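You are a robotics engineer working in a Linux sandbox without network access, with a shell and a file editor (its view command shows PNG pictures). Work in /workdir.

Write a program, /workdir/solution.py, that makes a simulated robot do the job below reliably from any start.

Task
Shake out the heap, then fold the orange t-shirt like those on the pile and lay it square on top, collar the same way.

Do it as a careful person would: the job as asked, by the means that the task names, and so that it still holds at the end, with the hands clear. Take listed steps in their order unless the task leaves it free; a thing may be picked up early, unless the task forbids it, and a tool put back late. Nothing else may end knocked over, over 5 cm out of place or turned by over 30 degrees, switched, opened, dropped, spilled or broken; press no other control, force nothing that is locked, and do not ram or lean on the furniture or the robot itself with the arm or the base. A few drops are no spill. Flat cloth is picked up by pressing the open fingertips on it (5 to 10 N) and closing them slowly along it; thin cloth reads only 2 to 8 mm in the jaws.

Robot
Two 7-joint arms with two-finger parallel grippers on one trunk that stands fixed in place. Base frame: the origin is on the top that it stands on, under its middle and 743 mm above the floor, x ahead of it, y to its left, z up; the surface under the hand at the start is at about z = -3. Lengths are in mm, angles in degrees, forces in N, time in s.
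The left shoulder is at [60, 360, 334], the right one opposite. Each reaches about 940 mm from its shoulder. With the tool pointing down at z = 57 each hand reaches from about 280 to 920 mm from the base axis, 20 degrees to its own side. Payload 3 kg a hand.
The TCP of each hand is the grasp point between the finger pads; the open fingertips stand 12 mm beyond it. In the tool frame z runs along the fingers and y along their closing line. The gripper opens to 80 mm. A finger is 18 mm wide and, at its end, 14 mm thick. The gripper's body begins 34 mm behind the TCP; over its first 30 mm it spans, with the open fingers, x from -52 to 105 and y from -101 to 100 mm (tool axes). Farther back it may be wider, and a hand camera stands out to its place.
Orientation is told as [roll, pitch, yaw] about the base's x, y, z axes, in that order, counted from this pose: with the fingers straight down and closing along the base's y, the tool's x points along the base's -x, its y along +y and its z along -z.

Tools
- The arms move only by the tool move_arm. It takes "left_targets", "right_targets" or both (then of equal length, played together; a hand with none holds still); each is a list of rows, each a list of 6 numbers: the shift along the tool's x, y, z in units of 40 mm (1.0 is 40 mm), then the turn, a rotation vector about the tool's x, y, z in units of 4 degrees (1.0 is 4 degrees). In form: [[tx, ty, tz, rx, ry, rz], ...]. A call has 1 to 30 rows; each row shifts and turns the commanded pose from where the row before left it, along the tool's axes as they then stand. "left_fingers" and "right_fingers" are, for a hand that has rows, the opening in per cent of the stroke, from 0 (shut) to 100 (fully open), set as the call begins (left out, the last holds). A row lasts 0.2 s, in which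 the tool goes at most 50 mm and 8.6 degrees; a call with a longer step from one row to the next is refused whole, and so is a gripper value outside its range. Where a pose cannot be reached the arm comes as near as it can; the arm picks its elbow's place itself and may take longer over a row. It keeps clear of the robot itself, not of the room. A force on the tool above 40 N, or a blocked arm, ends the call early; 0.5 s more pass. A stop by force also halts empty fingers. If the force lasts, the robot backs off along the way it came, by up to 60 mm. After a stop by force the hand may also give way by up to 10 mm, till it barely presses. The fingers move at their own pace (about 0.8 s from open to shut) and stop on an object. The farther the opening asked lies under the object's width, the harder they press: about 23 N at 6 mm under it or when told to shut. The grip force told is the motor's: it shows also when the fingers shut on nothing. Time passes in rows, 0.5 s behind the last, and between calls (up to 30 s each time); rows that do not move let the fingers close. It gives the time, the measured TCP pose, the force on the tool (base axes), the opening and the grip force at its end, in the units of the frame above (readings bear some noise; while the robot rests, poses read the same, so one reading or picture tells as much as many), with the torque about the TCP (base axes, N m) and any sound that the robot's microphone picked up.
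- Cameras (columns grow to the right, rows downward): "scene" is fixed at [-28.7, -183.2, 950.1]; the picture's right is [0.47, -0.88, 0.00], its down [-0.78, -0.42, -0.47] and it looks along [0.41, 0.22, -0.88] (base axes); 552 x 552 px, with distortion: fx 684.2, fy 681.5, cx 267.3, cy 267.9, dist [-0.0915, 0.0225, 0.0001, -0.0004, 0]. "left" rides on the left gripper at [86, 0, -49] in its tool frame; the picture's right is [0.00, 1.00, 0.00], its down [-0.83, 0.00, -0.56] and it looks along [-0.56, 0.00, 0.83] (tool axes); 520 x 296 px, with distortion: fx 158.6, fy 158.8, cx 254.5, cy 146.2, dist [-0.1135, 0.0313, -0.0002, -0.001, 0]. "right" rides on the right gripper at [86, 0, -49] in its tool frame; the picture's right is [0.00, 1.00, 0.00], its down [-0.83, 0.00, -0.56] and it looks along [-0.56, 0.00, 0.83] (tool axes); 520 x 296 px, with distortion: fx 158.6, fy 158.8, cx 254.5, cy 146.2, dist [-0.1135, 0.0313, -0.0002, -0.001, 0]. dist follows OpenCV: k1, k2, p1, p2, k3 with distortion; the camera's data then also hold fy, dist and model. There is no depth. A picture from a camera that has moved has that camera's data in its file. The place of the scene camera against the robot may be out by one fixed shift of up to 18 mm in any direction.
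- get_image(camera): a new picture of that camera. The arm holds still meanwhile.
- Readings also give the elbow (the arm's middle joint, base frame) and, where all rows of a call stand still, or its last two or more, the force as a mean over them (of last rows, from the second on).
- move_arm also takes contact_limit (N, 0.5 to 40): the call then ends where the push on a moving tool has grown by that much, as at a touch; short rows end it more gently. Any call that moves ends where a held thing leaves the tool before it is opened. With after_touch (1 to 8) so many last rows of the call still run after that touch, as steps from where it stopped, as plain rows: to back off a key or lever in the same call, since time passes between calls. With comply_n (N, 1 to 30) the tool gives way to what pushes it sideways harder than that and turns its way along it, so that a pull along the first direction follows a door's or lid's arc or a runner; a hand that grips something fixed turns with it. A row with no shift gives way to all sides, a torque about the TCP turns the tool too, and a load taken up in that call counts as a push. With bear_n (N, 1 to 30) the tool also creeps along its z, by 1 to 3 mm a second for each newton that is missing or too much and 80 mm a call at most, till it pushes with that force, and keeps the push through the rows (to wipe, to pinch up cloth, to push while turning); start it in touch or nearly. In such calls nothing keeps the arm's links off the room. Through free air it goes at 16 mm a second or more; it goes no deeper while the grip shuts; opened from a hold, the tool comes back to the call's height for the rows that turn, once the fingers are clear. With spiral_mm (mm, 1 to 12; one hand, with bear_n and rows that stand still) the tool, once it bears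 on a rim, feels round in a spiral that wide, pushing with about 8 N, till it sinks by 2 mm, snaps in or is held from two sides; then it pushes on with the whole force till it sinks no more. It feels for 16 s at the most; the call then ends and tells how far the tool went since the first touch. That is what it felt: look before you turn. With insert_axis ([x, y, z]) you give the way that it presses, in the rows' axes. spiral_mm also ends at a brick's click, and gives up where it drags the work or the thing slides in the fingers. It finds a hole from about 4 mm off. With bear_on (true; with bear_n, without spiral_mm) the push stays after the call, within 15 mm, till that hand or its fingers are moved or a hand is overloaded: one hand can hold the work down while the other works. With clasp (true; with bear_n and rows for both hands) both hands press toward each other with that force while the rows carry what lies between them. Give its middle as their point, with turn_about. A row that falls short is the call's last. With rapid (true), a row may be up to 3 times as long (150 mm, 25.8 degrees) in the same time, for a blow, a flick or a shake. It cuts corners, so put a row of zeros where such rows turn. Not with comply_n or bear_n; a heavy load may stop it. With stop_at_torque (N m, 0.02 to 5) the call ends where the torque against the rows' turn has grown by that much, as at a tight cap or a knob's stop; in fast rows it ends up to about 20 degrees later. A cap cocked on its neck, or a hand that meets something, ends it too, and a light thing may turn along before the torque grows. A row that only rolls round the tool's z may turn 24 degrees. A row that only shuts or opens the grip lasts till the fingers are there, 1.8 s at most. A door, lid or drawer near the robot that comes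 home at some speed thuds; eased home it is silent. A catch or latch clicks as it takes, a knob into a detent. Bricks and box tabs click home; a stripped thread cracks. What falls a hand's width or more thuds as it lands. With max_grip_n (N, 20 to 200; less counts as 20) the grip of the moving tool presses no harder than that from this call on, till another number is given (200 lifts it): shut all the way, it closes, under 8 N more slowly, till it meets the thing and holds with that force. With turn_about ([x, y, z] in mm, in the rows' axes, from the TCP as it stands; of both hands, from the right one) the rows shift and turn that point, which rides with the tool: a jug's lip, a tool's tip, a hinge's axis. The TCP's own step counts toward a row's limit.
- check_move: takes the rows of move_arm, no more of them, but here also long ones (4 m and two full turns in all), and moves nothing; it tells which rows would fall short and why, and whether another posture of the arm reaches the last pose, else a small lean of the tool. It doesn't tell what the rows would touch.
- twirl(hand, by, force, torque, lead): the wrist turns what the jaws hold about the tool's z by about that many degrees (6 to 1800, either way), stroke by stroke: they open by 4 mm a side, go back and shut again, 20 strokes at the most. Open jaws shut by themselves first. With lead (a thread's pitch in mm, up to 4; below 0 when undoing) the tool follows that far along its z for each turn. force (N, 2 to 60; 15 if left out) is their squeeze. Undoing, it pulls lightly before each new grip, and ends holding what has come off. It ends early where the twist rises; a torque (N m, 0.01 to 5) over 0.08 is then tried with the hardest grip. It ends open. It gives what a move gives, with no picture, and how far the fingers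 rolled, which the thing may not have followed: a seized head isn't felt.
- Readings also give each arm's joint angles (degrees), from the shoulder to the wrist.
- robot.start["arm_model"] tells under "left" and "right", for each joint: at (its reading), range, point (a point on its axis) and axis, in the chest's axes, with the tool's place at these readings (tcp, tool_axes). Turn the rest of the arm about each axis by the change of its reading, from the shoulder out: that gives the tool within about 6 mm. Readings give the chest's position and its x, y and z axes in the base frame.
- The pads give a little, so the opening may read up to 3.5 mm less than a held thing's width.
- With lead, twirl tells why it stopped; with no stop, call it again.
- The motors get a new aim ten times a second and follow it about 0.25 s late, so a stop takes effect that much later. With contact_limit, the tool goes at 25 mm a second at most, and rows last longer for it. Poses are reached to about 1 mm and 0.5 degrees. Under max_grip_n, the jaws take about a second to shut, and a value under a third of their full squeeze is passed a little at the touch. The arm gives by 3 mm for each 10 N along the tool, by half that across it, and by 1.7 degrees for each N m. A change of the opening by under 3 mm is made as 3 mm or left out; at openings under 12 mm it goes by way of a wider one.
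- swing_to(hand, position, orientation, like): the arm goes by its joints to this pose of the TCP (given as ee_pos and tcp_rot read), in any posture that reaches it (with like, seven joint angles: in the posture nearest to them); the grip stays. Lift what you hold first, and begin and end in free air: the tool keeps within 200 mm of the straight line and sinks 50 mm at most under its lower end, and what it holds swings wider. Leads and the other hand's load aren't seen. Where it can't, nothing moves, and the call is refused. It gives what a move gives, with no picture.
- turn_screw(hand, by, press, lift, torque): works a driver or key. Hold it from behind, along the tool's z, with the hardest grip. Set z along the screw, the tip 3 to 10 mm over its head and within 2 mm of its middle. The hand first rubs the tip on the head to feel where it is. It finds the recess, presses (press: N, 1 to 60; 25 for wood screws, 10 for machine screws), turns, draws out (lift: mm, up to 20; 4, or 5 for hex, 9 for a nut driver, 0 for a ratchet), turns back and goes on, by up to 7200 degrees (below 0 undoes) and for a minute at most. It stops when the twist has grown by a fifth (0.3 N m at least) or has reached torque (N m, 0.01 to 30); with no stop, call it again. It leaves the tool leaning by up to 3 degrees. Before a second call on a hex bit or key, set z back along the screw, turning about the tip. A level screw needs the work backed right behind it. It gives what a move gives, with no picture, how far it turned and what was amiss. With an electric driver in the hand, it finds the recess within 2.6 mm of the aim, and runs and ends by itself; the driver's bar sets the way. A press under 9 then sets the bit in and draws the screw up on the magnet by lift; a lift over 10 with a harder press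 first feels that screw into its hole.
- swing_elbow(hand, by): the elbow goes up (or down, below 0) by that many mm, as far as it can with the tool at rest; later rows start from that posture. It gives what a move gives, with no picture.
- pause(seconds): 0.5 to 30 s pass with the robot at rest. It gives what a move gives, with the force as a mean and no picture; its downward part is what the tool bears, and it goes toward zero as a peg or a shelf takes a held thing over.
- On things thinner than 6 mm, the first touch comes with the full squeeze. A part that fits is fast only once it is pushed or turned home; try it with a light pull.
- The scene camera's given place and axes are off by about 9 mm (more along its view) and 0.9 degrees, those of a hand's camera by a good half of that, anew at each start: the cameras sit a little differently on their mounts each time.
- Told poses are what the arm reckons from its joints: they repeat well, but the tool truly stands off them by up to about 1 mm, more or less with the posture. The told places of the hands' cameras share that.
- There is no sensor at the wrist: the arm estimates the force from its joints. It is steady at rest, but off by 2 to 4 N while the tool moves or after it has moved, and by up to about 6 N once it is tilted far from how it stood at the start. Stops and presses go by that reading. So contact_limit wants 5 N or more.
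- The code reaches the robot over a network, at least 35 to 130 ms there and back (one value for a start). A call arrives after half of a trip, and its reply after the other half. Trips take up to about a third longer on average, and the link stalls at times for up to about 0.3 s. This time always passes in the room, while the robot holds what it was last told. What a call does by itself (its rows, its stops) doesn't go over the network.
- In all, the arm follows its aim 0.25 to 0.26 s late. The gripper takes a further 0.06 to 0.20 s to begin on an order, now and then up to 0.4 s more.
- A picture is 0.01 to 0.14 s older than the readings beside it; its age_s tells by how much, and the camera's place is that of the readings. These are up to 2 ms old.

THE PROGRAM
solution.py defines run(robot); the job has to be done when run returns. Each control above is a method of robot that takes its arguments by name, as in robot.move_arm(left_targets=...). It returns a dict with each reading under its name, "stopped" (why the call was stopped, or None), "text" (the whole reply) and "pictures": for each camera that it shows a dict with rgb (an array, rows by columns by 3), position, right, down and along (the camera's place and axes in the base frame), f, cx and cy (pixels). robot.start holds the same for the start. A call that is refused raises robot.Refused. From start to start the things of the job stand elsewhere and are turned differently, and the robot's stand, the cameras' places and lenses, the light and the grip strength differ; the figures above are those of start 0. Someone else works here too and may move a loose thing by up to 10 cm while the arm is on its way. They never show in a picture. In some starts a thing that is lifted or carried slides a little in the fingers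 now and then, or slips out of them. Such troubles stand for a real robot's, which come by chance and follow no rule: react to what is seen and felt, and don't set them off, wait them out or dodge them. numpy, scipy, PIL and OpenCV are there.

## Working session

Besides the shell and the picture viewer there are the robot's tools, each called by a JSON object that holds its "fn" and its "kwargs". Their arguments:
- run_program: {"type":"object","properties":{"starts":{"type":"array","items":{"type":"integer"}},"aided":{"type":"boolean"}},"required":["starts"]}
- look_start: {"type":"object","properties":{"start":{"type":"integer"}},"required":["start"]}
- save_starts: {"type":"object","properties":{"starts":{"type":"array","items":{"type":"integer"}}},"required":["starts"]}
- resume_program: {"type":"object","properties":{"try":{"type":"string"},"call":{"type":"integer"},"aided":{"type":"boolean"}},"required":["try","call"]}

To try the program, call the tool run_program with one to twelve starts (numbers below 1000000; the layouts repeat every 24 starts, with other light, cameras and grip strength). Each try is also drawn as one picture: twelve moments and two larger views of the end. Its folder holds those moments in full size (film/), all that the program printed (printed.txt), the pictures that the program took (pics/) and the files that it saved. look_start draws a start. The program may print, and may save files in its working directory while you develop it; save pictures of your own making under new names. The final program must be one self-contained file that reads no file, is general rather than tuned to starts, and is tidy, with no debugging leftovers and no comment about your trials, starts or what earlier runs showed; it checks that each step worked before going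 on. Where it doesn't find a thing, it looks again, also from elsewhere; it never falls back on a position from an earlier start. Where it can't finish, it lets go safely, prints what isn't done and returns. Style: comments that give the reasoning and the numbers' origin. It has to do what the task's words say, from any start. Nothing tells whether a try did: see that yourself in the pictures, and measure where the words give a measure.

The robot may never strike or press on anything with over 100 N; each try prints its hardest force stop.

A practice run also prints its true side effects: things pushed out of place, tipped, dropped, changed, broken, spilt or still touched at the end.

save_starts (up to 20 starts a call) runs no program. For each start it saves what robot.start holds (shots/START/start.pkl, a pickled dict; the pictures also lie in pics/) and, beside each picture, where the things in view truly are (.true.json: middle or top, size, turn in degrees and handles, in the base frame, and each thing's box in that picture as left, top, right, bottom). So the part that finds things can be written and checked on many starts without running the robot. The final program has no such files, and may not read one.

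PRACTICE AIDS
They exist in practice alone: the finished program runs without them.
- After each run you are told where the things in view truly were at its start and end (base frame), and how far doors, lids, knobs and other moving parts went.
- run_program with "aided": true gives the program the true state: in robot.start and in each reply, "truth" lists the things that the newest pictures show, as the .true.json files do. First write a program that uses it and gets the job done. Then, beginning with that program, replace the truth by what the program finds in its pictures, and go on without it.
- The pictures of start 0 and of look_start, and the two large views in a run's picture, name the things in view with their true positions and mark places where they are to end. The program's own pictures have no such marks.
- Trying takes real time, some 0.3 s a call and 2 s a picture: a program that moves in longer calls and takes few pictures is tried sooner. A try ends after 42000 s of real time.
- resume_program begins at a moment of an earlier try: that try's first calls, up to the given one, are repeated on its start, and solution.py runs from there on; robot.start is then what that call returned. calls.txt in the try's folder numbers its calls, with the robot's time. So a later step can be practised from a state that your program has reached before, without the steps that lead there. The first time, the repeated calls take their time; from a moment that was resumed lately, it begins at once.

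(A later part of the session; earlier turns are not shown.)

```bash
cd /workdir && cat src/40_plan.py src/50_job.py
```

```text
# ---------------------------------------------------------------- planning

AMPLE = 30                        # more room than this is no better
OVERHANG = 35                     # so much cloth may hang over the table's edge
FINGER_ROOM = 32                  # open fingers need flat table this far round the TCP
ROBOT_FEET = (box(-100, 135, 275, 445), box(-100, 135, -445, -275), 57 * heading(np.arange(0, 360, 30)))
FOOT_PLATES = (box(-110, 160, 260, 460), box(-110, 160, -460, -260))      # thin: cloth may lie on them


def hold(points, z, angle, tilt=0):
    """Poses for two hands at points to the left and right of a heading, closing along it.

    The cameras point away from each other. A positive tilt points the fingertips ahead.
    """
    sides = np.array([1, -1])
    z, angle, tilt = (np.asarray(v, float)[..., None] for v in (z, angle, tilt))
    span = norm(np.diff(points, axis=-2))
    # Hands that are close lean apart, to make room for the wrists.
    return pose(points, z, angle - 90 * sides, np.interp(span, (0, 1, 180, 250), (0, -9, -9, 0)), tilt * sides)


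def pinch_at(left, right):
    """A series of one hold, on the table, closing across the line between its points."""
    points = np.array([left, right], float)
    return hold(points, 12, angle_of(points[0] - points[1]) - 90)[None]


def abreast(middle, angle, span):
    return np.asarray(middle)[..., None, :] + left_of(heading(angle))[..., None, :] * [[span / 2], [-span / 2]]


def manned(holds, count=2):
    """The ways for each choice of hands that could go through a series of holds."""
    for hands in (HANDS, HANDS[::-1]):
        ways = [(hand, leaned(hand, unwound(hand, holds[..., side, :]))) for side, hand in enumerate(hands)]
        yield from map(dict, itertools.combinations(ways, count))


def margin_parked(ways):
    """The margin of the ways, with a hand that has none parked."""
    return margin({hand: ways.get(hand, PARKED[hand][None]) for hand in HANDS})


def in_places(local, places):
    """Points or poses of a local frame in the base frame, for each [x, y, angle] of that frame."""
    places = places.reshape((-1,) + (1,) * (local.ndim - 1) + (3,))
    ahead = heading(places[..., 2])
    xy = places[..., :2] + local[..., :1] * ahead + local[..., 1:2] * left_of(ahead)
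    return xy if local.shape[-1] == 2 else pose(xy, local[..., 2], local[..., 3] + places[..., 2], local[..., 4], local[..., 5])


def probes_of(outline):
    edge = outline_points(outline, 30)
    return np.vstack([outline, edge, (edge[::2] + edge.mean(0)) / 2])


class Room:
    """Where on the table cloth can lie and be pinched. A merit is the least room left, in mm."""

    def __init__(self, table, pile):
        grid = self.grid = Grid(table.origin, 790, 8)
        on_table = depth_in_box(table.to_local(grid.xy), TABLE_SIZE)
        things = grid.fill(*ROBOT_FEET, pile.to_base(PILE_OUTLINE))
        self.for_cloth = np.float32(np.minimum(on_table + OVERHANG, -grid.depth_in(things)))
        self.for_fingers = np.minimum(on_table, -grid.depth_in(things | grid.fill(*FOOT_PLATES))) - FINGER_ROOM

    def lying(self, outline, places):
        return self.grid.sample(self.for_cloth, in_places(probes_of(outline), places)).min(-1)

    def holding(self, holds, places):
        holds = in_places(holds, places)
        return np.minimum(self.grid.sample(self.for_fingers, holds[:, 0, :, :2]).min(-1),
                          np.max([margin(ways) for ways in manned(holds)], axis=0))

    def places(self, outline, later):
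        """For each heading, the best frames [x, y, angle] to lay an outline in, and their merits.

        later(places) gives the merits of what is to be done with the cloth there.
        """
        grid, angles, rooms = self.grid, np.arange(0, 360, 10), []
        for angle in angles:
            cells = np.int32(np.round(Frame((0, 0), angle).to_base(probes_of(outline)) / grid.cell))
            kernel = np.zeros((2 * abs(cells).max() + 1,) * 2, np.uint8)
            kernel[tuple(cells.T + abs(cells).max())] = 1
            rooms.append(cv2.erode(self.for_cloth, kernel, borderValue=-999))
        turn, row, column = np.nonzero(rooms > np.minimum(np.max(rooms) - 50, 0))
        dice = np.random.default_rng(0)
        fresh = dice.permutation(np.column_stack([grid.xy[row, column], angles[turn]]))[:1500]
        places, merits = np.zeros((0, 3)), np.zeros(0)
        for spread in (20, 10, 0):
            rated = np.minimum(np.minimum(self.lying(outline, fresh), later(fresh)), AMPLE)
            places, merits = np.vstack([places, fresh]), np.append(merits, rated)
            order, sector = np.argsort(-merits), places[:, 2] % 360 // 10
            keep = np.concatenate([order[sector[order] == k][:4] for k in range(36)])
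            keep = keep[merits[keep] > merits.max() - 60]
            places, merits = places[keep], merits[keep]
            fresh = dice.choice(places, 600) + spread * dice.normal(size=(600, 3)) * [1, 1, 0.3]
        return places, merits


DRAG = 40                         # hanging cloth is dragged so far as it is laid, to draw it out


def lay_plans(points, angle, middle, length, places, merits, table_z):
    """Scored ways that take the cloth up at one or two points, let it hang and lay it down.

    A place is where the hands let go and the heading on which they get there. The ways' poses
    are the pinch, five up to where the cloth hangs, where its tail touches, and three down.
    """
    start, span = points.mean(0), norm(points[0] - points[-1])
    hang = places[:, :2] - (length + DRAG) * heading(places[:, 2])
    # It is first peeled up toward its own middle, so that it isn't dragged over anything.
    share = np.array([0, 0, 0.25, 0.5, 0.75, 1, 1, 1, 1, 1])
    xy = (start + middle) / 2 + share[:, None] * (hang - (start + middle) / 2)[:, None]
    xy[:, 0] = start
    xy[:, -3:] += np.array([0.5, 0.85, 1])[:, None] * (places[:, :2] - hang)[:, None]
    top = length + PILE_HEIGHT + 25
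    z = table_z + np.array([15, 0.55 * top, 0.8 * top, 0.95 * top, top, top,
                            *np.interp((0, 0.5, 0.85, 1), (0, 1), (length + 15, 28))])
    plans = []
    for turn in ((places[:, 2] - angle) % 360 - extra for extra in (0, 360)):
        angles = angle + share * turn[:, None]
        for ways in manned(hold(abreast(xy, angles, span), z, angles), len(points)):
            at_pinch = margin_parked({hand: way[0, :1] for hand, way in ways.items()})
            if at_pinch > -20:
                reach = margin_parked({hand: way[:, 1:] for hand, way in ways.items()})
                scores = np.minimum(merits, 2 * reach) + min(at_pinch, 15) - abs(turn) / 20
                plans += [(scores[k], {hand: way[k] for hand, way in ways.items()})
                          for k in np.argsort(-scores)[:3] if reach[k] > -15]
    return plans


# The folds, in the frame of the flat shirt: each side in over the back, then the hem up to
# the collar. The creases bulge by a few millimetres, which gives the pile's size.
FOLD_WIDTH = PILE_SIZE[1] - 10
FOLD_X = NECK[0] - (PILE_SIZE[0] - 12)
SIDE_GRIPS = np.array([HEM + [20, -15], (CUFF_LOW + 2 * CUFF_HIGH) / 3 - [0, 18]])
SLIDES = (0, 50, 100, 150)


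def fold_holds(points, crease, angle, table_z, slide=0, count=7, opening=34):
    """Holds that take two points over a crease through a given place, toward a heading.

    With a slide, they first draw the whole shirt that far the other way.
    """
    ahead = heading(angle)
    points = points[np.argsort(-points @ left_of(ahead))]
    radius = (crease - points) @ ahead - opening / 2
    swung = np.linspace(0, 1, count)
    xy = points + ((1 - np.cos(np.pi * swung))[:, None] * radius - slide)[..., None] * ahead
    holds = hold(xy, table_z + 24 + 6 * swung, angle)
    # The arc is flatter than a circle, so that the flap stays slack and doesn't lift the rest.
    holds[..., 2] += 0.7 * np.sin(np.pi * swung)[:, None] * radius
    return np.vstack([hold(points, table_z + 15, angle)[None], holds])


def folding_merits(room, places):
    """For a flat shirt at these places, the merits of folding it by (first side, slide)."""
    merits = {}
    for side, slide in itertools.product((1, -1), SLIDES):
        slid = places + np.column_stack([side * slide * left_of(heading(places[:, 2])), 0 * places[:, 2]])
        first, second = (fold_holds(SIDE_GRIPS * [1, s], (0, s * FOLD_WIDTH / 2), -90 * s, 0, by, 2)
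                         for s, by in ((side, slide), (-side, 0)))
        merits[side, slide] = np.min([
            room.holding(first, places), room.holding(second[1:], slid),
            room.lying(np.minimum(SHIRT, [999, FOLD_WIDTH / 2 + 40]) * [1, side], slid),
            room.holding(fold_holds(both_sides([15, 78]), (FOLD_X, 0), 0, 0, 0, 2)[1:], slid)], axis=0) - slide / 25
    return merits


# ---------------------------------------------------------------- the job

SURVEY = ((430, 250, 450, 34), (350, 180, 450, 60), (540, 330, 400, 15))      # x, |y|, z, pitch
PRESS_DEPTH = 1.0                 # the arm gives 0.3 mm a newton
SHOULDER_GRIP, HEM_GRIP = SHOULDER_SEAM - [16, 18], HEM + [24, -16]
PRINT = np.array([290.0, 0])


class Job:
    def __init__(self, robot):
        self.robot, self.arms = robot, Arms(robot)
        self.table_z, self.touches = 0.0, []
        self.cameras = self.table = self.pile = self.views = None

    # -------- looking

    def picture(self, hand):
        return self.robot.get_image(camera=hand)["pictures"][hand]

    def survey(self):
        """Look all round for the table and the pile, and give the shirt's rough place."""
        pictures = {hand: [] for hand in HANDS}
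        for x, y, z, pitch in SURVEY:
            self.arms.travel({hand: pose((x, y * SIDE[hand]), z, 0, pitch) for hand in HANDS})
            self.arms.stay(HANDS, STROKE)
            for hand in HANDS:
                pictures[hand].append(self.picture(hand))
        self.cameras = {hand: HandCamera(pictures[hand]) for hand in HANDS}
        views = [View(picture, self.cameras[hand]) for hand in HANDS for picture in pictures[hand]]
        self.table = find_table(views)
        grid = Grid(self.table.origin, 760, 6)
        on_table = depth_in_box(self.table.to_local(grid.xy), TABLE_SIZE) > -20
        self.pile, _ = find_pile(views, self.table_z, grid, on_table)
        return find_cloth(views[:2], self.table, self.table_z, self.pile)

    def look(self, place):
        """See the shirt with both hands side by side above it."""
        for share in np.linspace(1, 0, 11):
            x, y = (400, 0) + share * (np.asarray(place) + (65, 0) - (400, 0))
            goals = {hand: pose((x, y + 140 * SIDE[hand]), 430, 0, 20)[None] for hand in HANDS}
            if margin(goals) > 20:
                break
        self.arms.travel(goals)
        self.arms.stay(HANDS, STROKE)
        self.views = [View(self.picture(hand), self.cameras[hand]) for hand in HANDS]
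        return find_cloth(self.views, self.table, self.table_z, self.pile)

    # -------- handling cloth

    def get_ready(self, plans):
        """Bring the hands over the start of the best plan that the arms can carry through."""
        for _, ways in sorted((plan for plan in plans if plan[0] > -70), key=lambda plan: -plan[0])[:10]:
            try:
                self.arms.travel({**PARKED, **{hand: raised(way[0], 120) for hand, way in ways.items()}})
            except Trouble:
                continue
            if self.arms.can_follow({hand: [*way, raised(way[-1], 60)] for hand, way in ways.items()}):
                return ways

    def pinch(self, ways, opening, thickness):
        """Press the open fingers on the cloth at the ways' first poses and close them slowly."""
        arms = self.arms

        def above(height):
            return {hand: raised(way[0], self.table_z + FINGERTIP + height - way[0, 2]) for hand, way in ways.items()}

        arms.follow(above(thickness + 4), GENTLE, opening)
        arms.touch(above(-14))
        self.touches += [arms.pose(hand)[2] for hand in ways]
        self.table_z = min(self.touches) - FINGERTIP - 1
        arms.play({hand: [[0, 0, PRESS_DEPTH / 40, 0, 0, 0]] for hand in ways})
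        try:
            arms.stay(ways, 0, max_grip_n=20)
        except Trouble:       # a finger that chatters on bare wood stops the call, and the hand eases off
            arms.stay(ways, 0)
        self.check_grip(ways)

    def check_grip(self, hands):
        for hand in hands:
            if self.arms.opening(hand) < EMPTY_JAWS:
                raise Trouble(f"the {hand} hand holds no cloth")

    def release(self, ways, ahead, opening):
        """Let go, stepping ahead so that the rear finger doesn't push the cloth back, and rise."""
        step = np.append(opening / 2 * ahead, [0, 0, 0, 0])
        self.arms.follow({hand: [way[-1] + step, raised(way[-1] + step, 8), raised(way[-1] + step, 110)]
                          for hand, way in ways.items()}, (55, 25, CALM), opening)

    def let_go(self):
        """Lower whatever is held till it lies on the table, open the hands and lift them clear."""
        arms = self.arms
        arms.stay(HANDS, STROKE)
        arms.follow({hand: raised(arms.pose(hand), max(150 - arms.pose(hand)[2], 0)) for hand in HANDS}, CALM)

    def stretch(self, ways, most):
        """Draw the hands apart till the cloth between them is taut; gives the ways so widened."""
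        arms = self.arms
        apart = {hand: unit((ways[hand] - ways[OTHER[hand]]) * [1, 1, 0, 0, 0, 0]) for hand in HANDS}
        for gain in range(8, most, 8):
            arms.follow({hand: ways[hand][0] + gain * apart[hand][0] for hand in HANDS})
            tension = -np.mean([arms.force(hand) @ apart[hand][0, :3] for hand in HANDS])
            if tension > 2.8:
                break
        return {hand: ways[hand] + (gain - 6) * apart[hand] for hand in HANDS}

    def shake_and_lay(self, ways, opening, slack):
        arms = self.arms
        self.pinch(ways, opening, 10)
        arms.follow({hand: [raised(way[0], 40), *way[1:6]] for hand, way in ways.items()}, (CALM, *[BRISK] * 5))
        self.check_grip(ways)
        ways = {hand: way[5:] for hand, way in ways.items()}
        if len(ways) == 2:
            ways = self.stretch(ways, slack)
        ahead = unit(np.mean([way[-1, :2] - way[0, :2] for way in ways.values()], axis=0))
        flick = np.append(50 * ahead, [-30, 0, 0, 0])
        arms.follow({hand: [way[0] + k * flick for k in (1, 0, 1, 0, 1, 0, 0, 0)] for hand, way in ways.items()},
                    2 * BRISK, rapid=True)
        self.check_grip(ways)
        arms.follow({hand: way[1:] for hand, way in ways.items()}, (CALM, BRISK, BRISK, CALM))
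        self.check_grip(ways)
        self.release(ways, ahead, 40)
        return self.look(np.mean([0.4 * way[0, :2] + 0.6 * way[-1, :2] for way in ways.values()], axis=0))

    # -------- shaking out

    def by_tip(self, room, cloth, tips):
        """Hung from one point, the shirt is drawn into a strip whose far end is a corner."""
        places = room.places(box(-540, 20, -100, 100), lambda places: np.min(
            [room.holding(pinch_at((-15, 0), (-490, y)), places) for y in (-70, 70)], axis=0))
        for tip in tips:
            yield [(score - abs(askew) / 2, ways) for askew in (0, -45, 45, 90) for score, ways in
                   lay_plans(cloth.inside(tip, 16)[None], angle_of(tip - cloth.middle) + 90 + askew,
                             cloth.middle, 530, *places, self.table_z)]

    def by_ends(self, room, cloth):
        """Drawn taut between two corners, the shirt hangs flat but for one fold."""
        points = np.array([cloth.inside(end, 14) for end in cloth.ends()])
        half = norm(points[0] - points[1]) / 2 + 20
        outline = np.array([[10, half], [-150, half], [-310, 150], [-310, -150], [-150, -half], [10, -half]])
        places = room.places(outline, lambda places: np.min(
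            [room.holding(pinch_at((-140, y), (-295, 0)), places) for y in (-215, 215)], axis=0))
        return [plan for pair in (points, points[::-1]) for plan in
                lay_plans(pair, angle_of(pair[0] - pair[1]) - 90, cloth.middle, 310, *places, self.table_z)]

    def by_edge(self, room, cloth, lie):
        """Hung from both shoulders or both corners of the hem, it comes to lie flat."""
        frames, merits = room.places(SHIRT, lambda places: np.max(list(folding_merits(room, places).values()), 0))
        front_up = cloth.shows_print() == (lie.past_fold(PRINT) < 0)
        plans = []
        for grip, turn, length in ((SHOULDER_GRIP, 0, SHOULDER_GRIP[0]), (HEM_GRIP * [1, -1], 180, NECK[0] - HEM_GRIP[0])):
            grips = both_sides(grip)
            if (lie.overlap(grips) > -15).any():
                continue
            points = np.array([cloth.inside(point, 14) for point in lie.place(grips)])
            places = np.column_stack([in_places(grip * [1, 0], frames), frames[:, 2] + turn])
            for flips in (False, True):
                pair = points[::-1] if flips else points
                plans += [(score - 30 * (flips != front_up) - HEM_COST * (turn > 0), ways) for score, ways in
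                          lay_plans(pair, angle_of(pair[0] - pair[1]) - 90, cloth.middle, length,
                                    places, merits, self.table_z)]
        return plans

    def choices(self, room, cloth, lie, held):
        """Plans with their opening and slack, the most promising first."""
        if lie and lie.misfit(cloth) < 16:
            yield self.by_edge(room, cloth, lie), 40, 20
        if len(held) == 1 and norm(np.subtract(*cloth.ends())) > 480:
            yield self.by_ends(room, cloth), 50, 65
        tips = sorted(cloth.tips(), key=lambda tip: any(norm(tip - point) < 150 for point in held))
        for plans in self.by_tip(room, cloth, [*tips, cloth.middle + 1]):
            yield plans, 60, 0

    def shake_out(self, cloth):
        held = []
        for _ in range(7):
            room, lie = Room(self.table, self.pile), fit_lie(cloth) if cloth.area > 95000 else None
            if lie: log('LIE', lie.numbers, lie.misfit(cloth), cloth.area, cloth.shows_print(), lie.past_fold(SHIRT).max())
            if lie and cloth.area > 155000 and lie.misfit(cloth) < 16 and not cloth.shows_print():
                merits = folding_merits(room, np.array([[*lie.frame.origin, lie.frame.angle]]))
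                log('MERITS', merits)
                if max(merits.values()) > -15:
                    return cloth, lie.frame, max(merits, key=merits.get)
            for plans, opening, slack in self.choices(room, cloth, lie, held):
                log('PLANS', opening, np.sort([p[0] for p in plans])[::-1][:6])
                if ways := self.get_ready(plans):
                    break
            else:
                raise Trouble("the shirt lies out of reach")
            try:
                cloth, held = self.shake_and_lay(ways, opening, slack), [way[-1, :2] for way in ways.values()]
            except Trouble as trouble:
                print(trouble)
                self.let_go()
                cloth, held = self.look(cloth.middle), []
        raise Trouble("the shirt would not lie flat")

    # -------- folding

    def fold(self, points, crease, angle, opening, slide=0):
        plans = [(margin(ways), ways) for ways in manned(fold_holds(points, crease, angle, self.table_z, slide, opening=opening))]
        log('FOLD', [p[0] for p in plans])
        ways = self.get_ready([plan for plan in plans if plan[0] > -30])
        if not ways:
            raise Trouble("the arms can't make that fold")
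        self.pinch(ways, opening, 6)
        self.arms.follow({hand: way[1:] for hand, way in ways.items()}, CALM)
        self.check_grip(ways)
        self.release(ways, heading(angle), 30)


HEM_COST = 10
```

```bash
cd /workdir && for f in dev/hook.py dev/lib1.py dev/e6.py dev/e9.py dev/e10.py dev/e12.py dev/e4.py dev/fake.py dev/res.sh dev/build.sh dev/judge.py dev/ed.py; do echo "### $f"; cat $f; done
```

```text
### dev/hook.py

# ======== dev only
import os, pickle, time, traceback
_T0=time.time(); _LOG=open('log.txt','w',buffering=1); _N=[0]; _TRUTH={}
def log(*a): print(f'[{time.time()-_T0:.0f}s]',*a,file=_LOG)
def startno(): return int(os.getcwd().split('start')[-1].split('_')[0])
np.set_printoptions(precision=1,suppress=True,linewidth=200)
_play=Arms.play
def _play2(self,rows,opening=None,**o):
    try: return _play(self,rows,opening,**o)
    finally:
        r=self.reading
        who=[f.name for f in traceback.extract_stack()[:-1] if 'follow' not in f.name][-2:]
        log(f"t={r['t']}",'>'.join(who[:2]),len(next(iter(rows.values()))),opening,{k:v for k,v in o.items() if k!='rapid'} or '',(r['stopped'] or '')[:90],*[f"{h[0]}:{np.round(self.pose(h),1).tolist()} F{r[h+'_contact_force']} w{r[h+'_gripper_width']}" for h in rows])
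Arms.play=_play2
_follow=Arms.follow
def _follow2(self,ways,*a,**k):
    try: return _follow(self,ways,*a,**k)
    except Trouble as e:
        log('FAIL',e,{h:np.array(w,ndmin=2)[-1] for h,w in ways.items()},self.reading['text'].replace('\n',' | ')); raise
Arms.follow=_follow2
def _picture(self,hand):
    r=self.robot.get_image(camera=hand)
    for t in r.get('truth') or []: _TRUTH['shirt' if t['name']=='orange t-shirt' else 'pile' if t['centre'][2]>15 else 'low']=t
    return r['pictures'][hand]
Job.picture=_picture
_look=Job.look
def _look2(self,*a,**k):
    _TRUTH.pop('shirt',None)
    c=_look(self,*a,**k); dump(self); return c
def dump(self):
    _N[0]+=1
    pickle.dump(dict(views=[(v.picture,vars(v.camera)) for v in self.views],cams={h:vars(c) for h,c in self.cameras.items()},table=(self.table.origin,self.table.angle),pile=(self.pile.origin,self.pile.angle),z=self.table_z,truth=dict(_TRUTH),t=self.arms.reading['t']),open(f'look{_N[0]:02d}.pkl','wb'))
    t=_TRUTH.get('shirt')
    log('LOOK',_N[0],t and (t['own_corners'],t['neck'],t['lies_open'],t['top_z']))
Job.look=_look2
def state():
    t=_TRUTH.get('shirt'); return t and t['lies_open']
def _can(self,ways):
    try: t=self.robot.check_move(**{hand+"_targets":self.rows(hand,way) for hand,way in ways.items()})['text']
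    except self.robot.Refused as e: t='REFUSED '+str(e)
    ok=t.startswith("every row is in reach")
    if not ok: log('CHECK',t[:300].replace('\n',' | '),{h:np.round(w).tolist() for h,w in ways.items()})
    return ok
Arms.can_follow=_can
def restore(job,f):
    d=pickle.load(open('/workdir/runs/'+f,'rb')); job.cameras={}
    for h,c in d['cams'].items(): job.cameras[h]=HandCamera.__new__(HandCamera); job.cameras[h].__dict__.update(c)
    job.table,job.pile,job.table_z=Frame(*d['table']),Frame(*d['pile']),d['z']; job.touches=[d['z']+13]; _TRUTH.update(d['truth'])
_S=[0]
def snap(job,cams,name):
    for c in cams:
        _S[0]+=1; im=job.robot.get_image(camera=c)['pictures'][c]['rgb']
        cv2.imwrite(f'snap{_S[0]:02d}_{name}_{c[0]}.png',np.ascontiguousarray(np.array(im,np.uint8)[...,::-1]))
### dev/lib1.py
def edge_point(cloth,start,direction):
    s=start+np.arange(0,400,1.)[:,None]*direction; d=cloth.grid.sample(cloth.depth,s); return s[np.argmax(d<0)]
def pinch2(job,ways,opening,thickness,ahead,name):
    arms=job.arms
    above=lambda height:{h:raised(w[0],job.table_z+FINGERTIP+height-w[0,2]) for h,w in ways.items()}
    arms.follow(above(thickness+4),GENTLE,opening); arms.touch(above(-14)); pass
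    arms.follow({h:arms.pose(h)+np.append(opening/2*ahead,[0,0,0,0]) for h in ways},30,0,max_grip_n=20)
    arms.stay(ways); snap(job,ways,name+'1'); job.check_grip(ways)
def fold2(job,edges,crease,angle,bite,w,low,slide,name):
    ahead=heading(angle); edges=edges[np.argsort(-edges@left_of(ahead))]
    r=(crease-edges)@ahead-bite/4; s=np.array([0,0,.85,1.15,1.85,2])
    holds=hold(edges+(np.maximum(s[:,None]*r,bite)-slide)[...,None]*ahead,job.table_z+12+low+0*s,angle,np.array([5,5,0,-5,-15,-15]))
    holds[0,:,:2]=edges+(bite-w/2)*ahead
    holds[...,2]+=0.8*(1-abs(s-1))[:,None]*(r-bite/2)
    ways=job.get_ready([(margin(x),x) for x in manned(holds)])
    pinch2(job,ways,w,8,ahead*.5,name)
    job.arms.follow({h:x[1:] for h,x in ways.items()},CALM); snap(job,ways,name+'2')
    st=lambda d,z:np.append(d*ahead,[z,0,0,0])
    job.arms.follow({h:[x[-1]+st(12,3),x[-1]+st(25,6),x[-1]+st(25,110)] for h,x in ways.items()},(30,60,CALM),24)
def one(job,xy,z,an,tilt=0,only=None):
    xy=np.array(xy,float); an=an+0*xy[:,0]
    P=[(margin_parked(x),x) for x in manned(hold(np.stack([xy,xy],1),job.table_z+12+np.array(z)+0*an,an,tilt+0*an),1)]
    log('one',np.round([p[0] for p in P])); return job.get_ready([p for p in P if not only or only in p[1]])
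def view(job,at,name):
    job.arms.travel({'left':PARKED['left'],'right':pose(np.array(at)+(70,0),330,0,15)}); job.arms.stay(['right'],80)
    job.views=[View(job.picture('right'),job.cameras['right'])]; dump(job)
def truth(job,cams=('right',)):
    for c in cams: job.picture(c)
    return {k:(np.array(t['centre']),t.get('yaw_deg',t.get('yaw'))) for k,t in _TRUTH.items()}
def rect(cloth,angle):
    (cx,cy),(a,b),t=cv2.minAreaRect(np.float32(cloth.edge))
    v=optimize.least_squares(lambda v:depth_in_box(Frame(v[:2],v[2]).to_local(cloth.edge),v[3:]),[cx,cy,t,a,b],loss='cauchy',f_scale=4).x
    log('rect',v); return Frame(v[:2],v[2]+90*round((angle-v[2])/90))
def press_slide(job,f0,f1,only=None,top=36):
    a=job.arms; t=wrap(f1.angle-f0.angle); s=np.array([0,.5,1]); o=(-10,0)
    ways=one(job,f0.to_base(o)+s[:,None]*(f1.to_base(o)-f0.to_base(o)),8,f0.angle+s*t+90,only=only); h,w=next(iter(ways.items()))
    a.follow({h:raised(w[0],top-20)},GENTLE,80); a.touch({h:raised(w[0],top-60)}); w[:,2]=a.pose(h)[2]-1
    a.follow(ways,GENTLE); a.follow({h:raised(w[-1],110)},CALM)
### dev/e6.py
def edge_point(cloth,start,direction):
    s=start+np.arange(0,400,1.)[:,None]*direction; d=cloth.grid.sample(cloth.depth,s); return s[np.argmax(d<0)]
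def pinch2(job,ways,opening,thickness,ahead,name):
    arms=job.arms
    above=lambda height:{h:raised(w[0],job.table_z+FINGERTIP+height-w[0,2]) for h,w in ways.items()}
    arms.follow(above(thickness+4),GENTLE,opening); arms.touch(above(-14)); pass
    arms.follow({h:arms.pose(h)+np.append(opening/2*ahead,[0,0,0,0]) for h in ways},30,0,max_grip_n=20)
    arms.stay(ways); snap(job,ways,name+'1'); job.check_grip(ways)
def fold2(job,edges,crease,angle,bite,w,low,slide,name):
    ahead=heading(angle); edges=edges[np.argsort(-edges@left_of(ahead))]
    r=(crease-edges)@ahead-bite/4; s=np.array([0,0,.85,1.15,1.85,2])
    holds=hold(edges+(np.maximum(s[:,None]*r,bite)-slide)[...,None]*ahead,job.table_z+12+low+0*s,angle,np.array([5,5,0,-5,-15,-15]))
    holds[0,:,:2]=edges+(bite-w/2)*ahead
    holds[...,2]+=0.8*(1-abs(s-1))[:,None]*(r-bite/2)
    ways=job.get_ready([(margin(x),x) for x in manned(holds)])
    pinch2(job,ways,w,8,ahead*.5,name)
    job.arms.follow({h:x[1:] for h,x in ways.items()},CALM); snap(job,ways,name+'2')
    st=lambda d,z:np.append(d*ahead,[z,0,0,0])
    job.arms.follow({h:[x[-1]+st(12,3),x[-1]+st(25,6),x[-1]+st(25,110)] for h,x in ways.items()},(30,60,CALM),24)
def carry(job,edge,inward,flip,bite,w,L,tilt,name):
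    z0=job.table_z+12; top=job.table_z; plans=[]; a0=angle_of(inward)+(0 if flip else 180)
    for turn in (-40,0,40):
        ah=heading(a0+turn); place=np.array([370,0])+110*ah
        xy=np.array([edge+(bite-w/2)*inward,edge+bite*inward,edge+(L-30)*inward,edge+(L-30)*inward,place-(L+40)*ah,place-(L+20)*ah,place-15*ah,place])
        z=[z0+8,z0+25,z0+L,top+L+60,top+L+60,top+L-15,top+40,top+24]
        an=a0+turn*np.array([0,0,0,0,1,1,1,1])
        plans+=[(margin_parked(x)-abs(turn)/20,x) for x in manned(hold(np.stack([xy,xy],1),z,an,[tilt,tilt,0,0,0,0,-15,-15]),1)]
    ways=job.get_ready(plans)
    pinch2(job,ways,w,22,inward*.5,name)
    job.arms.follow({h:x[1:5] for h,x in ways.items()},CALM); snap(job,[*HANDS,'scene'],name+'hang')
    job.arms.follow({h:x[5:] for h,x in ways.items()},CALM); snap(job,ways,name+'laid')
    x=next(iter(ways.values())); ah=unit(x[-1,:2]-x[-2,:2])
    job.release(ways,ah,44); return job.look((370,0)),ah
def run(robot):
    job=Job(robot); restore(job,'011_start239/look04.pkl')
    try:
        cloth=job.look((400,0)); f=fit_lie(cloth).frame; slide=60; FW=210
        for s,x,low in ((1,335,12),(-1,325,14)):
            e=np.array([edge_point(cloth,f.to_base((x,0)),s*f.y) for x in (20,x)])
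            fold2(job,e,f.to_base((0,s*FW/2)),f.angle-90*s,24,34,low,slide,'side')
            f=Frame(f.to_base((0,s*(slide-15)*(slide>0))),f.angle); slide=0
            cloth=job.look(f.to_base(SHIRT_MIDDLE))
        e=np.array([edge_point(cloth,edge_point(cloth,f.to_base((25,0)),s*f.y)-14*s*f.y,-f.x) for s in (1,-1)])
        fold2(job,e,f.to_base((208,0)),f.angle,30,40,24,0,'half')
        cloth=job.look(cloth.middle)
        cloth,ah=carry(job,edge_point(cloth,cloth.middle,-f.x),f.x,True,30,42,240,6,'fold')
        cloth,ah=carry(job,edge_point(cloth,cloth.middle,-ah),ah,False,45,55,225,6,'open')
    except Exception as e:
        log(traceback.format_exc()); print(repr(e))
### dev/e9.py
def run(robot):
    job=Job(robot); a=job.arms; restore(job,'021_start239/look02.pkl')
    try:
        job.views=[View(job.picture(h),job.cameras[h]) for h in HANDS]; cloth=find_cloth(job.views,job.table,job.table_z,job.pile); dump(job)
        r=rect(cloth,174); f=Frame(edge_point(cloth,r.origin,-r.x),r.angle); log('strip',f.origin,f.angle)
        e=np.array([edge_point(cloth,edge_point(cloth,f.to_base((385,0)),s*f.y)-20*s*f.y,f.x) for s in (1,-1)]); log(f.to_local(e))
        fold2(job,e,f.to_base((224,0)),f.angle+180,30,40,20,0,'half')
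        cloth=job.look(cloth.middle); f=rect(cloth,f.angle+180); log(f.origin,f.angle)
        pile=Frame((300,-170),15); g=Frame(pile.to_base((134+122+45,0)),15)
        press_slide(job,f,g); press_slide(job,Frame((332,-362),38),pile,'left',62); job.pile=pile; cloth=job.look(g.origin-(80,0)); f=rect(cloth,15); log(f.origin,f.angle,g.origin,truth(job))
        if 'runs' in os.getcwd(): t=truth(job)['pile']; pile=Frame(t[0][:2],t[1]+90)
        PARKED['right']=pose((250,-660),400,20)
        e=edge_point(cloth,f.origin,-f.x); ah=-pile.x; bite,o=28,40; end=pile.to_base((-112,0))
        if 'runs' not in os.getcwd(): e=g.to_base((-122,0))
        n=9; xy=[e-(bite-o/2)*ah]+[e-25*ah+k/n*(end-e+25*ah) for k in range(n+1)]
        ways=one(job,xy,[8]+[42+20]*(n+1),pile.angle+180,0,'left'); h,w=next(iter(ways.items()))
        pinch2(job,ways,o,22,-ah*.5,'climb'); up=0; last=truth(job)['pile'][0]
        for k,p in enumerate(w[1:]):
            a.follow({h:raised(p,up)},GENTLE); t=truth(job,HANDS); log('STEP',k,up,pile.to_local(p[:2]),t['pile'],t['low'])
            if norm(t['pile'][0]-last)>3: up+=30; a.follow({h:raised(p,up)-np.append(15*ah,[0,0,0,0])},GENTLE)
            last=t['pile'][0]
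        a.follow({h:raised(w[-1],-8)},GENTLE); snap(job,ways,'wide'); job.release({h:raised(w,-8)},ah,36); view(job,pile.origin,'end')
    except Exception as e:
        log(traceback.format_exc()); print(repr(e))
### dev/e10.py
def run(robot):
    job=Job(robot); a=job.arms; restore(job,'023_start239/look03.pkl'); real='runs' in os.getcwd()
    try:
        p=Frame((297,-191),14); ways=one(job,p.to_base([[0,-200],[0,-80]]),7,14,0,'left'); h,w=next(iter(ways.items()))
        a.follow(ways,GENTLE,80); a.follow({h:[w[-1]-np.append(10*p.y,[0,0,0,0]),raised(w[-1],120)]},CALM)
        pile=job.pile=Frame(p.to_base((0,36)),14); cloth=job.look((380,-130)); t=truth(job); log(t)
        if real: pile=Frame(t['pile'][0][:2],t['pile'][1]+90)
        f=rect(cloth,15); log(pile.to_local(f.origin),f.angle)
        PARKED['right']=pose((250,-660),400,20)
        e=edge_point(cloth,f.origin,-f.x); ah=-pile.x; bite,o=28,40; end=pile.to_base((-105,0))
        n=9; xy=[e-(bite-o/2)*ah]+[e-25*ah+k/n*(end-e+25*ah) for k in range(n+1)]
        ways=one(job,xy,[8]+[42+20]*(n+1),pile.angle+180,0,'left'); h,w=next(iter(ways.items()))
        pinch2(job,ways,o,22,-ah*.5,'climb'); up=0; last=truth(job)['pile'][0]
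        for k,p in enumerate(w[1:]):
            a.follow({h:raised(p,up)},GENTLE); t=truth(job,[*HANDS,'scene']); log('STEP',k,up,pile.to_local(p[:2]),t['pile'],t['low'])
            if norm(t['pile'][0]-last)>3: up+=30; a.follow({h:raised(p,up)-np.append(15*ah,[0,0,0,0])},GENTLE)
            last=t['pile'][0]
        a.follow({h:raised(w[-1],-8)},GENTLE); snap(job,ways,'wide'); job.release({h:raised(w,-8)},ah,36); view(job,pile.origin,'end')
    except Exception as e:
        log(traceback.format_exc()); print(repr(e))
### dev/e12.py
def run(robot):
    job=Job(robot); a=job.arms; restore(job,'023_start239/look03.pkl'); real='runs' in os.getcwd()
    v=int(os.getcwd().split('/')[-1][:3])-26 if real else int(os.environ['V'])
    try:
        job.views=[View(job.picture(h),job.cameras[h]) for h in HANDS]; cloth=find_cloth(job.views,job.table,job.table_z,job.pile); dump(job)
        f=rect(cloth,12); ys=[(-88,88),(-45,92),(0,0),(-85,-85)][v]; n=1+(v<2); bite,o=((30,42),(38,52))[v>=2]
        e=np.array([edge_point(cloth,f.to_base((0,y)),-f.x) for y in ys]); L=215
        s=np.array([bite-o/2,bite,.7*L,L,L,L-40,L-55,80-40,-20,-35]); z=np.array([8,30,.75*L,L+10,L+70,L+70,L-20,100,30,14])
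        H=hold(e+s[:,None,None]*f.x,job.table_z+12+z,f.angle+180+0*s,np.array([-5,-5,0,0,0,0,0,0,-15,-15]))
        if v==1: H[...,4]=-14
        if v==3:
            d=heading(f.angle+40); H=hold(e+(s*np.array([1,1]+[1.3]*8))[:,None,None]*d,job.table_z+12+z*np.array([1,1]+[1.3]*6+[1,1]),f.angle+220+0*s,np.array([-5,-5,0,0,0,0,0,0,-15,-15]))
        ways=job.get_ready([(margin_parked(x),x) for x in manned(H,n)])
        pinch2(job,ways,o,22,f.x*.5,'p')
        a.follow({h:x[1:6] for h,x in ways.items()},CALM); snap(job,HANDS,'hang')
        a.follow({h:x[6:8] for h,x in ways.items()},CALM)
        if v==1:
            h=max(ways,key=lambda h:f.to_local(ways[h][0,:2])[1]); x=ways.pop(h); a.stay([h],30); a.follow({h:raised(x[7],80)+np.append(60*f.y,[0,0,0,0])},CALM); snap(job,HANDS,'wide')
        a.follow({h:x[8:] for h,x in ways.items()},GENTLE); snap(job,ways,'wide')
        job.release(ways,-f.x,32); job.look(f.origin-(40,0))
    except Exception as e:
        log(traceback.format_exc()); print(repr(e))
### dev/e4.py
def run(robot):
    global PRESS_DEPTH,HEM_COST
    job=Job(robot); v=startno()//24
    w=(26,34,44)[v%3]; PRESS_DEPTH=(0.01,1.0)[v%2]; FW=(205,220)[v//2%2]; HEM_COST=(10,-10)[v%4==3]
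    print('w',w,'press',PRESS_DEPTH,'FW',FW)
    try:
        cloth,f,(side,slide)=job.shake_out(job.look(job.survey().middle))
        print('flat at',job.arms.reading['t'],state(),side,slide)
        grips = np.array([HEM + [20, 0], (CUFF_LOW + 2 * CUFF_HIGH) / 3])-[0,w/2+5]
        for s in (side,-side):
            pts=np.array([cloth.inside(p,w/2) for p in f.to_base(grips*[1,s])])
            job.fold(pts,f.to_base((0,s*FW/2)),f.angle-90*s,w,slide)
            f=Frame(f.to_base((0,s*(slide+w/2))),f.angle); slide=0
            cloth=job.look(f.to_base(SHIRT_MIDDLE))
        pts=np.array([cloth.inside(p,w/2) for p in f.to_base(both_sides([w/2+5,78]))])
        job.fold(pts,f.to_base((205,0)),f.angle,w)
        cloth=job.look(cloth.middle)
    except Exception as e:
        log(traceback.format_exc()); print(repr(e))
### dev/fake.py
# kinematic stand-in for the robot, to catch errors offline
import sys,pickle,numpy as np
from scipy.spatial.transform import Rotation as Rot
sys.path.insert(0,'/workdir/dev')
from geo import *
class Fake:
    class Refused(Exception): pass
    def __init__(s,n):
        s.start=pickle.load(open(f'/workdir/shots/{n}/start.pkl','rb')); s.r=dict(s.start); P=survey(n)
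        s.pics={'left':[P[i] for i in (0,2,4)],'right':[P[i] for i in (1,3,5)]}; s.k={'left':0,'right':0}
    def get_image(s,camera):
        import os
        if camera=='scene': return {'pictures':s.start['pictures']}
        if os.environ.get('LOOK'): return {'pictures':{camera:pickle.load(open('/workdir/runs/'+os.environ['LOOK'],'rb'))['views'][camera=='right'][0]}}
        k=s.k[camera]; s.k[camera]+=1
        return {'pictures':{camera:s.pics[camera][k if k<3 else 0]}}
    def check_move(s,**a): return {'text':'every row is in reach'}
    def swing_to(s,hand,position,orientation,like):
        r=s.r=dict(s.r); r[hand+'_ee_pos']=position; r[hand+'_tcp_rot']=orientation; return r
    def move_arm(s,**a):
        r=s.r=dict(s.r); D=np.diag([-1.,1,-1]); lim=3 if a.get('rapid') else 1
        for h in('left','right'):
            if h+'_targets' not in a: continue
            p=np.array(r[h+'_ee_pos']); R=Rot.from_euler('xyz',r[h+'_tcp_rot'],degrees=True).as_matrix()@D
            for row in np.array(a[h+'_targets'],float):
                if np.linalg.norm(row[:3])*40>50*lim or np.linalg.norm(row[3:])*4>8.6*lim: raise s.Refused(str(row))
                p=p+R@row[:3]*40; R=R@Rot.from_rotvec(row[3:]*4,degrees=True).as_matrix()
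            n=len(a[h+'_targets'])
            r[h+'_ee_pos']=p.round(1).tolist(); r[h+'_tcp_rot']=Rot.from_matrix(R@D).as_euler('xyz',degrees=True).tolist()
            r[h+'_contact_force']=[0,0,7*(p[2]<12)]
            if h+'_fingers' in a: r[h+'_gripper_width']=max(4,a[h+'_fingers']*.8)
        r['t']=round(r['t']+n*.2+.6,1)
        return r
if __name__=='__main__':
    import os,time
    for n in sys.argv[1:]:
        os.makedirs(f'/tmp/f_start{n}',exist_ok=True); os.chdir(f'/tmp/f_start{n}')
        g={}; exec(compile(open('/workdir/solution.py').read(),'/workdir/solution.py','exec'),g); t=time.time(); print(n,end=' '); g['run'](Fake(int(n)%24)); print(round(time.time()-t,1))
### dev/res.sh
rm -f /tmp/a.png /tmp/b.png view/a.jpg; d=$(ls -d runs/$1*); date +%R; grep -v "t=\|swing" $d/log.txt | cut -c1-170 | tail -${2:-6}; python3 dev/pw.py $1; python3 dev/snaps.py /tmp/a.png 8 1.05 $d/snap*; REACH=${REACH:-280} NOFIT=1 python3 dev/show.py /tmp/b.png 5 318 $d:1:
python3 -c "
import cv2,numpy as np
a,b=cv2.imread('/tmp/a.png'),cv2.imread('/tmp/b.png');w=max(a.shape[1],b.shape[1])
cv2.imwrite('view/a.jpg',np.vstack([np.pad(x,((0,0),(0,w-x.shape[1]),(0,0))) for x in(a,b)]))"
### dev/build.sh
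#!/bin/bash
# build.sh [devhook.py]: joins the parts into solution.py
cd /workdir; cat src/[0-9]*.py > dev/sol.py; cat dev/sol.py "$@" > solution.py; python3 -m py_compile solution.py
### dev/judge.py
import sys,pickle,glob; sys.path.insert(0,'/workdir/dev')
import numpy as np
def judge(T):
    s,p=T['shirt'],T['pile']; c=np.array(s['corners'])[:,:2]; a=np.radians(p['yaw']+90); R=np.array([[np.cos(a),np.sin(a)],[-np.sin(a),np.cos(a)]])
    l=(c-p['centre'][:2])@R.T; e=[l[1]-l[0],l[2]-l[1]]; e.sort(key=lambda v:-abs(v[0])); ang=(np.degrees(np.arctan2(e[0][1],e[0][0]))+90)%180-90
    n=(np.array(s['neck'][:2])-p['centre'][:2])@R.T
    return 'size %.0fx%.0f mid %s turn %.0f x[%.0f %.0f] y[%.0f %.0f] neck %s top %.0f open %.2f'%(np.linalg.norm(e[0]),np.linalg.norm(e[1]),l.mean(0).round(),ang,l[:,0].min(),l[:,0].max(),l[:,1].min(),l[:,1].max(),n.round(),s['top_z'],s['lies_open'])
if __name__=='__main__':
    for f in sys.argv[1:]: print(f[5:],judge(pickle.load(open(f,'rb'))['truth']))
### dev/ed.py
def sub(f,a,b):
    s=open(f).read(); assert a in s,(f,a); open(f,'w').write(s.replace(a,b))
def between(f,a,b,new):
    s=open(f).read(); i=s.index(a); j=s.index(b,i) if b else len(s); open(f,'w').write(s[:i]+new+s[j:])
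B,A,V,S,P,J=['/workdir/src/'+n+'.py' for n in ('10_base','20_arms','30_vision','35_shirt','40_plan','50_job')]
```

```bash
cd /workdir && for f in dev/show.py dev/orth.py dev/t10.py dev/t5.py dev/geo.py dev/rows.py dev/snaps.py dev/pw.py; do echo "### $f"; cat $f; done; ls runs | awk -F_ '{print $1}' | uniq -c | tr '\n' ' '; ls view | head -50
```

```text
### dev/show.py
# show.py out cols size dir[:looks]... : top-down maps of saved looks with mask, fit and truth
import sys,pickle,glob,os; sys.path.insert(0,'/workdir/dev')
from sol import *
from tile import tile
def loadlook(f):
    d=pickle.load(open(f,'rb')); V=[]
    for p,c in d['views']:
        cam=HandCamera.__new__(HandCamera); cam.__dict__.update(c); V.append(View(p,cam))
    d['V']=V; d['table']=Frame(*d['table']); d['pile']=Frame(*d['pile']); return d
def rgbmap(v,xy,z):
    o=[]
    for k in range(3):
        l=np.float32(v.picture['rgb'][...,k]); l[v.camera.blind]=np.nan; v.layers['t']=l; o.append(v.on_plane('t',xy,z))
    return np.stack(o,-1)
def topdown(d,g,z=None):
    V=sorted(d['V'],key=lambda v:norm(v.position[:2]-g.xy.mean((0,1))))
    im=None
    for v in V:
        m=rgbmap(v,g.xy,d['z']+4 if z is None else z); im=m if im is None else np.where(np.isnan(im),m,im)
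    return np.ascontiguousarray(np.nan_to_num(im).astype(np.uint8)[...,::-1])
def draw(f,size=300,fit=True,reach=400):
    d=loadlook(f); c=find_cloth(d['V'],d['table'],d['z'],d['pile'])
    g=Grid(c.middle if c else (400,0),reach,2*reach/size); im=topdown(d,g); txt=''
    def pl(p,col): cv2.polylines(im,[np.int32(g.index(p)[:,::-1]*16)],True,col,1,cv2.LINE_AA,4)
    if c and fit:
        for p in c.edge[::2]: cv2.circle(im,tuple(np.int32(g.index(p)[::-1].round()).tolist()),0,(0,0,0),-1)
        if c.area>80000:
            lie=fit_lie(c); pl(lie.place(SHIRT_EDGE),(255,255,0)); txt=' m%.0f'%lie.misfit(c)
        txt+=' a%.0f p%.1f'%(c.area/1000,c.print_area()/1000)
    t=d['truth'].get('shirt')
    if t:
        for p,col in zip(t['own_corners']+[t['neck']],[(255,0,0),(255,0,0),(0,255,0),(0,255,0),(255,0,255)]): cv2.circle(im,tuple(np.int32(g.index(p[:2])[::-1].round()).tolist()),2,col,-1)
    return im[::-1,::-1],f.split('start')[-1].replace('/look',':')[:-4]+txt
if __name__=='__main__':
    fs=[]
    for a in sys.argv[4:]:
        dd,_,ks=a.partition(':'); al=sorted(glob.glob(dd+'/look*.pkl'))
        fs+=eval('al[%s]'%ks) if ':' in ks else [al[int(k)-(int(k)>0)] for k in ks.split(',')] if ks else al
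    r=[draw(f,int(sys.argv[3]),not os.environ.get('NOFIT'),int(os.environ.get('REACH',400))) for f in fs]
    tile([x[0] for x in r],int(sys.argv[2]),sys.argv[1],[x[1] for x in r])
### dev/orth.py
# orth.py out cx cy reach z size pics... : top-down views with a 50 mm grid of dots
import sys; sys.path.insert(0,'/workdir/dev')
from geo import *; from tile import tile
out=sys.argv[1]; cx,cy,r,z,size=map(float,sys.argv[2:7]); ims=[]
for f in sys.argv[7:]:
    res=2*r/size; im,_=ortho(load(f),cx-r,cx+r,cy-r,cy+r,res,z); im=np.ascontiguousarray(im[...,::-1])
    for i in range(-20,21):
        for j in range(-20,21): cv2.circle(im,(int(size/2+i*50/res),int(size/2+j*50/res)),3 if i==j==0 else 1,(255,0,0),-1)
    ims.append(im)
tile(ims,min(len(ims),int(1600//size)),out,[f.split('/')[-1][:-4] for f in sys.argv[7:]])
### dev/t10.py
import sys,time,pickle; sys.path.insert(0,'dev')
from sol import *
from tile import tile
L=pickle.load(open('dev/lay.pkl','rb')); ims=[]
for s,(to,ta,po,pa) in L.items():
    tb,pile=Frame(to,ta),Frame(po,pa)
    def need(a,b):
        a,b=pile.to_base(a),pile.to_base(b); d=lambda h,p:norm(p-SHOULDER[h][:2])
        return min(max(d('left',a),d('right',b)),max(d('left',b),d('right',a)))
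    print('%2d'%s,np.round(po),round(pa),'foldedge %d collar %d'%(need((-105,85),(-105,-85)),need((105,85),(105,-85))),'side %d %d'%(need((-95,92),(95,92)),need((-95,-92),(95,-92))))
    g=Grid((150,0),800,6.2); im=np.zeros(g.shape+(3,),np.uint8)
    def pl(p,c): cv2.polylines(im,[np.int32(g.index(p)[:,::-1])],True,c)
    pl(tb.to_base(box(-600,600,-400,400)),(255,255,255)); pl(pile.to_base(box(-122,122,-107,107)),(0,160,255)); pl(pile.to_base([[122,50],[70,0],[122,-50]]),(0,160,255))
    for f in ROBOT_FEET: pl(f,(160,160,160))
    for h in HANDS: pl(SHOULDER[h][:2]+865*heading(np.arange(0,360,5)),(120,60,60))
    ims.append(im[::-1,::-1])
tile(ims,6,'view/a.jpg',list(range(24)))
### dev/t5.py
import sys,time,pickle; sys.path.insert(0,'dev')
from sol import *
from tile import tile
L=pickle.load(open('dev/lay.pkl','rb')); ims=[]
for s,(to,ta,po,pa) in L.items():
    t0=time.time(); tb,pile=Frame(to,ta),Frame(po,pa)
    R=Room(tb,pile); P,M=R.places(SHIRT,lambda p:np.max(list(folding_merits(R,p).values()),0))
    fm=folding_merits(R,P[M.argmax()][None]); o=max(fm,key=fm.get)
    row=''.join('%4d'%(M[abs(wrap(P[:,2]-a))<=10].max()) if (abs(wrap(P[:,2]-a))<=10).any() else '   .' for a in range(0,360,30))
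    print('%2d'%s,'%5d'%len(P),row,o,round(time.time()-t0,1))
    g=Grid((200,0),800,6.5); im=np.zeros(g.shape+(3,),np.uint8)
    def pl(p,c): cv2.polylines(im,[np.int32(g.index(p)[:,::-1])],True,c)
    pl(tb.to_base(box(-600,600,-400,400)),(255,255,255)); pl(pile.to_base(box(-122,122,-107,107)),(0,160,255))
    for f in ROBOT_FEET: pl(f,(160,160,160))
    b=P[M.argmax()]; pl(Frame(b[:2],b[2]).to_base(SHIRT),(0,255,0))
    ims.append(im[::-1,::-1])
tile(ims,6,'view/a.jpg',list(range(24)))
### dev/geo.py
import numpy as np, cv2
def project(pic, P):
    P=np.asarray(P,float); d=P-np.asarray(pic['position'])
    z=d@np.asarray(pic['along']); zz=np.maximum(z,1e-6)
    x=d@np.asarray(pic['right'])/zz; y=d@np.asarray(pic['down'])/zz
    k1,k2,p1,p2,k3=pic['dist']; r2=x*x+y*y
    g=1+r2*(k1+r2*(k2+r2*k3))
    u=(x*g+2*p1*x*y+p2*(r2+2*x*x))*pic['f']+pic['cx']
    v=(y*g+p1*(r2+2*y*y)+2*p2*x*y)*pic['fy']+pic['cy']
    return np.stack([u,v],-1), z
def ortho(pic, x0,x1,y0,y1,res,z=0):
    X,Y=np.meshgrid(np.arange(x1,x0,-res),np.arange(y1,y0,-res),indexing='ij')
    uv,d=project(pic,np.stack([X,Y,np.full(X.shape,z)],-1))
    h,w=pic['rgb'].shape[:2]
    ok=(d>1)&(uv[...,0]>=0)&(uv[...,0]<=w-1)&(uv[...,1]>=0)&(uv[...,1]<=h-1)
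    uv=np.clip(uv,-10,5000).astype(np.float32)
    im=cv2.remap(pic['rgb'],uv[...,0],uv[...,1],cv2.INTER_CUBIC)
    im[~ok]=0
    return im,ok
import json,glob
def load(f):
    f=f[:-4] if f.endswith('.png') else f
    p=json.load(open(f+'.json')); p={k:(np.array(v) if isinstance(v,list) else v) for k,v in p.items()}
    p['rgb']=cv2.imread(f+'.png')[...,::-1].copy(); return p
def survey(s):
    d=glob.glob(f'/workdir/runs/00[67]_start{s}')[0]
    return [load(f) for f in sorted(glob.glob(d+'/pics/*.png'))[3:]]
### dev/rows.py
# rows.py out size maxcols first dirs... : one row of looks per run
import sys; sys.path.insert(0,'/workdir/dev')
from show import *
from multiprocessing import Pool
size,cols,first=map(int,sys.argv[2:5])
def one(f): return draw(f,size,not os.environ.get('NOFIT'),int(os.environ.get('REACH',360))) if f else (np.zeros((size+1,size+1,3),np.uint8),'')
fs=[]
for d in sys.argv[5:]: fs+=(sorted(glob.glob(d+'/look*.pkl'))[first:]+[None]*cols)[:cols]
r=Pool(2).map(one,fs)
tile([cv2.resize(np.ascontiguousarray(x[0]),(size,size)) for x in r],cols,sys.argv[1],[x[1] for x in r])
### dev/snaps.py
# snaps.py out cols zoom files : fingertip crops
import sys,cv2,os; sys.path.insert(0,'/workdir/dev')
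from tile import tile
z=float(sys.argv[3]); ims=[]
for f in sys.argv[4:]:
    im=cv2.imread(f)
    if im.shape[1]==520 and not any(k in f for k in('hang','end','wide')): im=im[130:270,160:350]
    ims.append(cv2.resize(im,(int(190*z),int(140*z)),interpolation=cv2.INTER_CUBIC))
tile(ims,int(sys.argv[2]),sys.argv[1],[os.path.basename(f)[4:-4] for f in sys.argv[4:]])
### dev/pw.py
import re,glob,sys,numpy as np,collections
T=collections.defaultdict(list)
for f in sorted(glob.glob(f'runs/{sys.argv[1]}*/log.txt')):
    v=int(f.split('start')[1][:-8])//24
    for l in open(f):
        m=re.search(r'>pinch2? \d+ ([1-9]\d+) ',l)
        if m: o=int(m[1])
        if re.search('pinch2?>stay',l):
            for _,p,F,w in re.findall(r'([lr]):(\[.*?\]) F(\[.*?\]) w(\S+)',l): T[o,v%2].append('%s(%d)'%(w,round(eval(F)[2])))
for k in sorted(T): print(k,*sorted(T[k]))
      1 002       1 004       3 005      12 006      12 007      10 008      10 009       6 010      12 011       1 012       1 013       1 014       1 015       1 016       1 017       1 018       1 019       1 020       1 021       1 022       1 023       1 024       1 025       1 026       1 027       1 028       1 029 a.jpg
b.jpg
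mos.jpg
sheet0.jpg
sheet1.jpg
sheet2.jpg
sheet3.jpg
```

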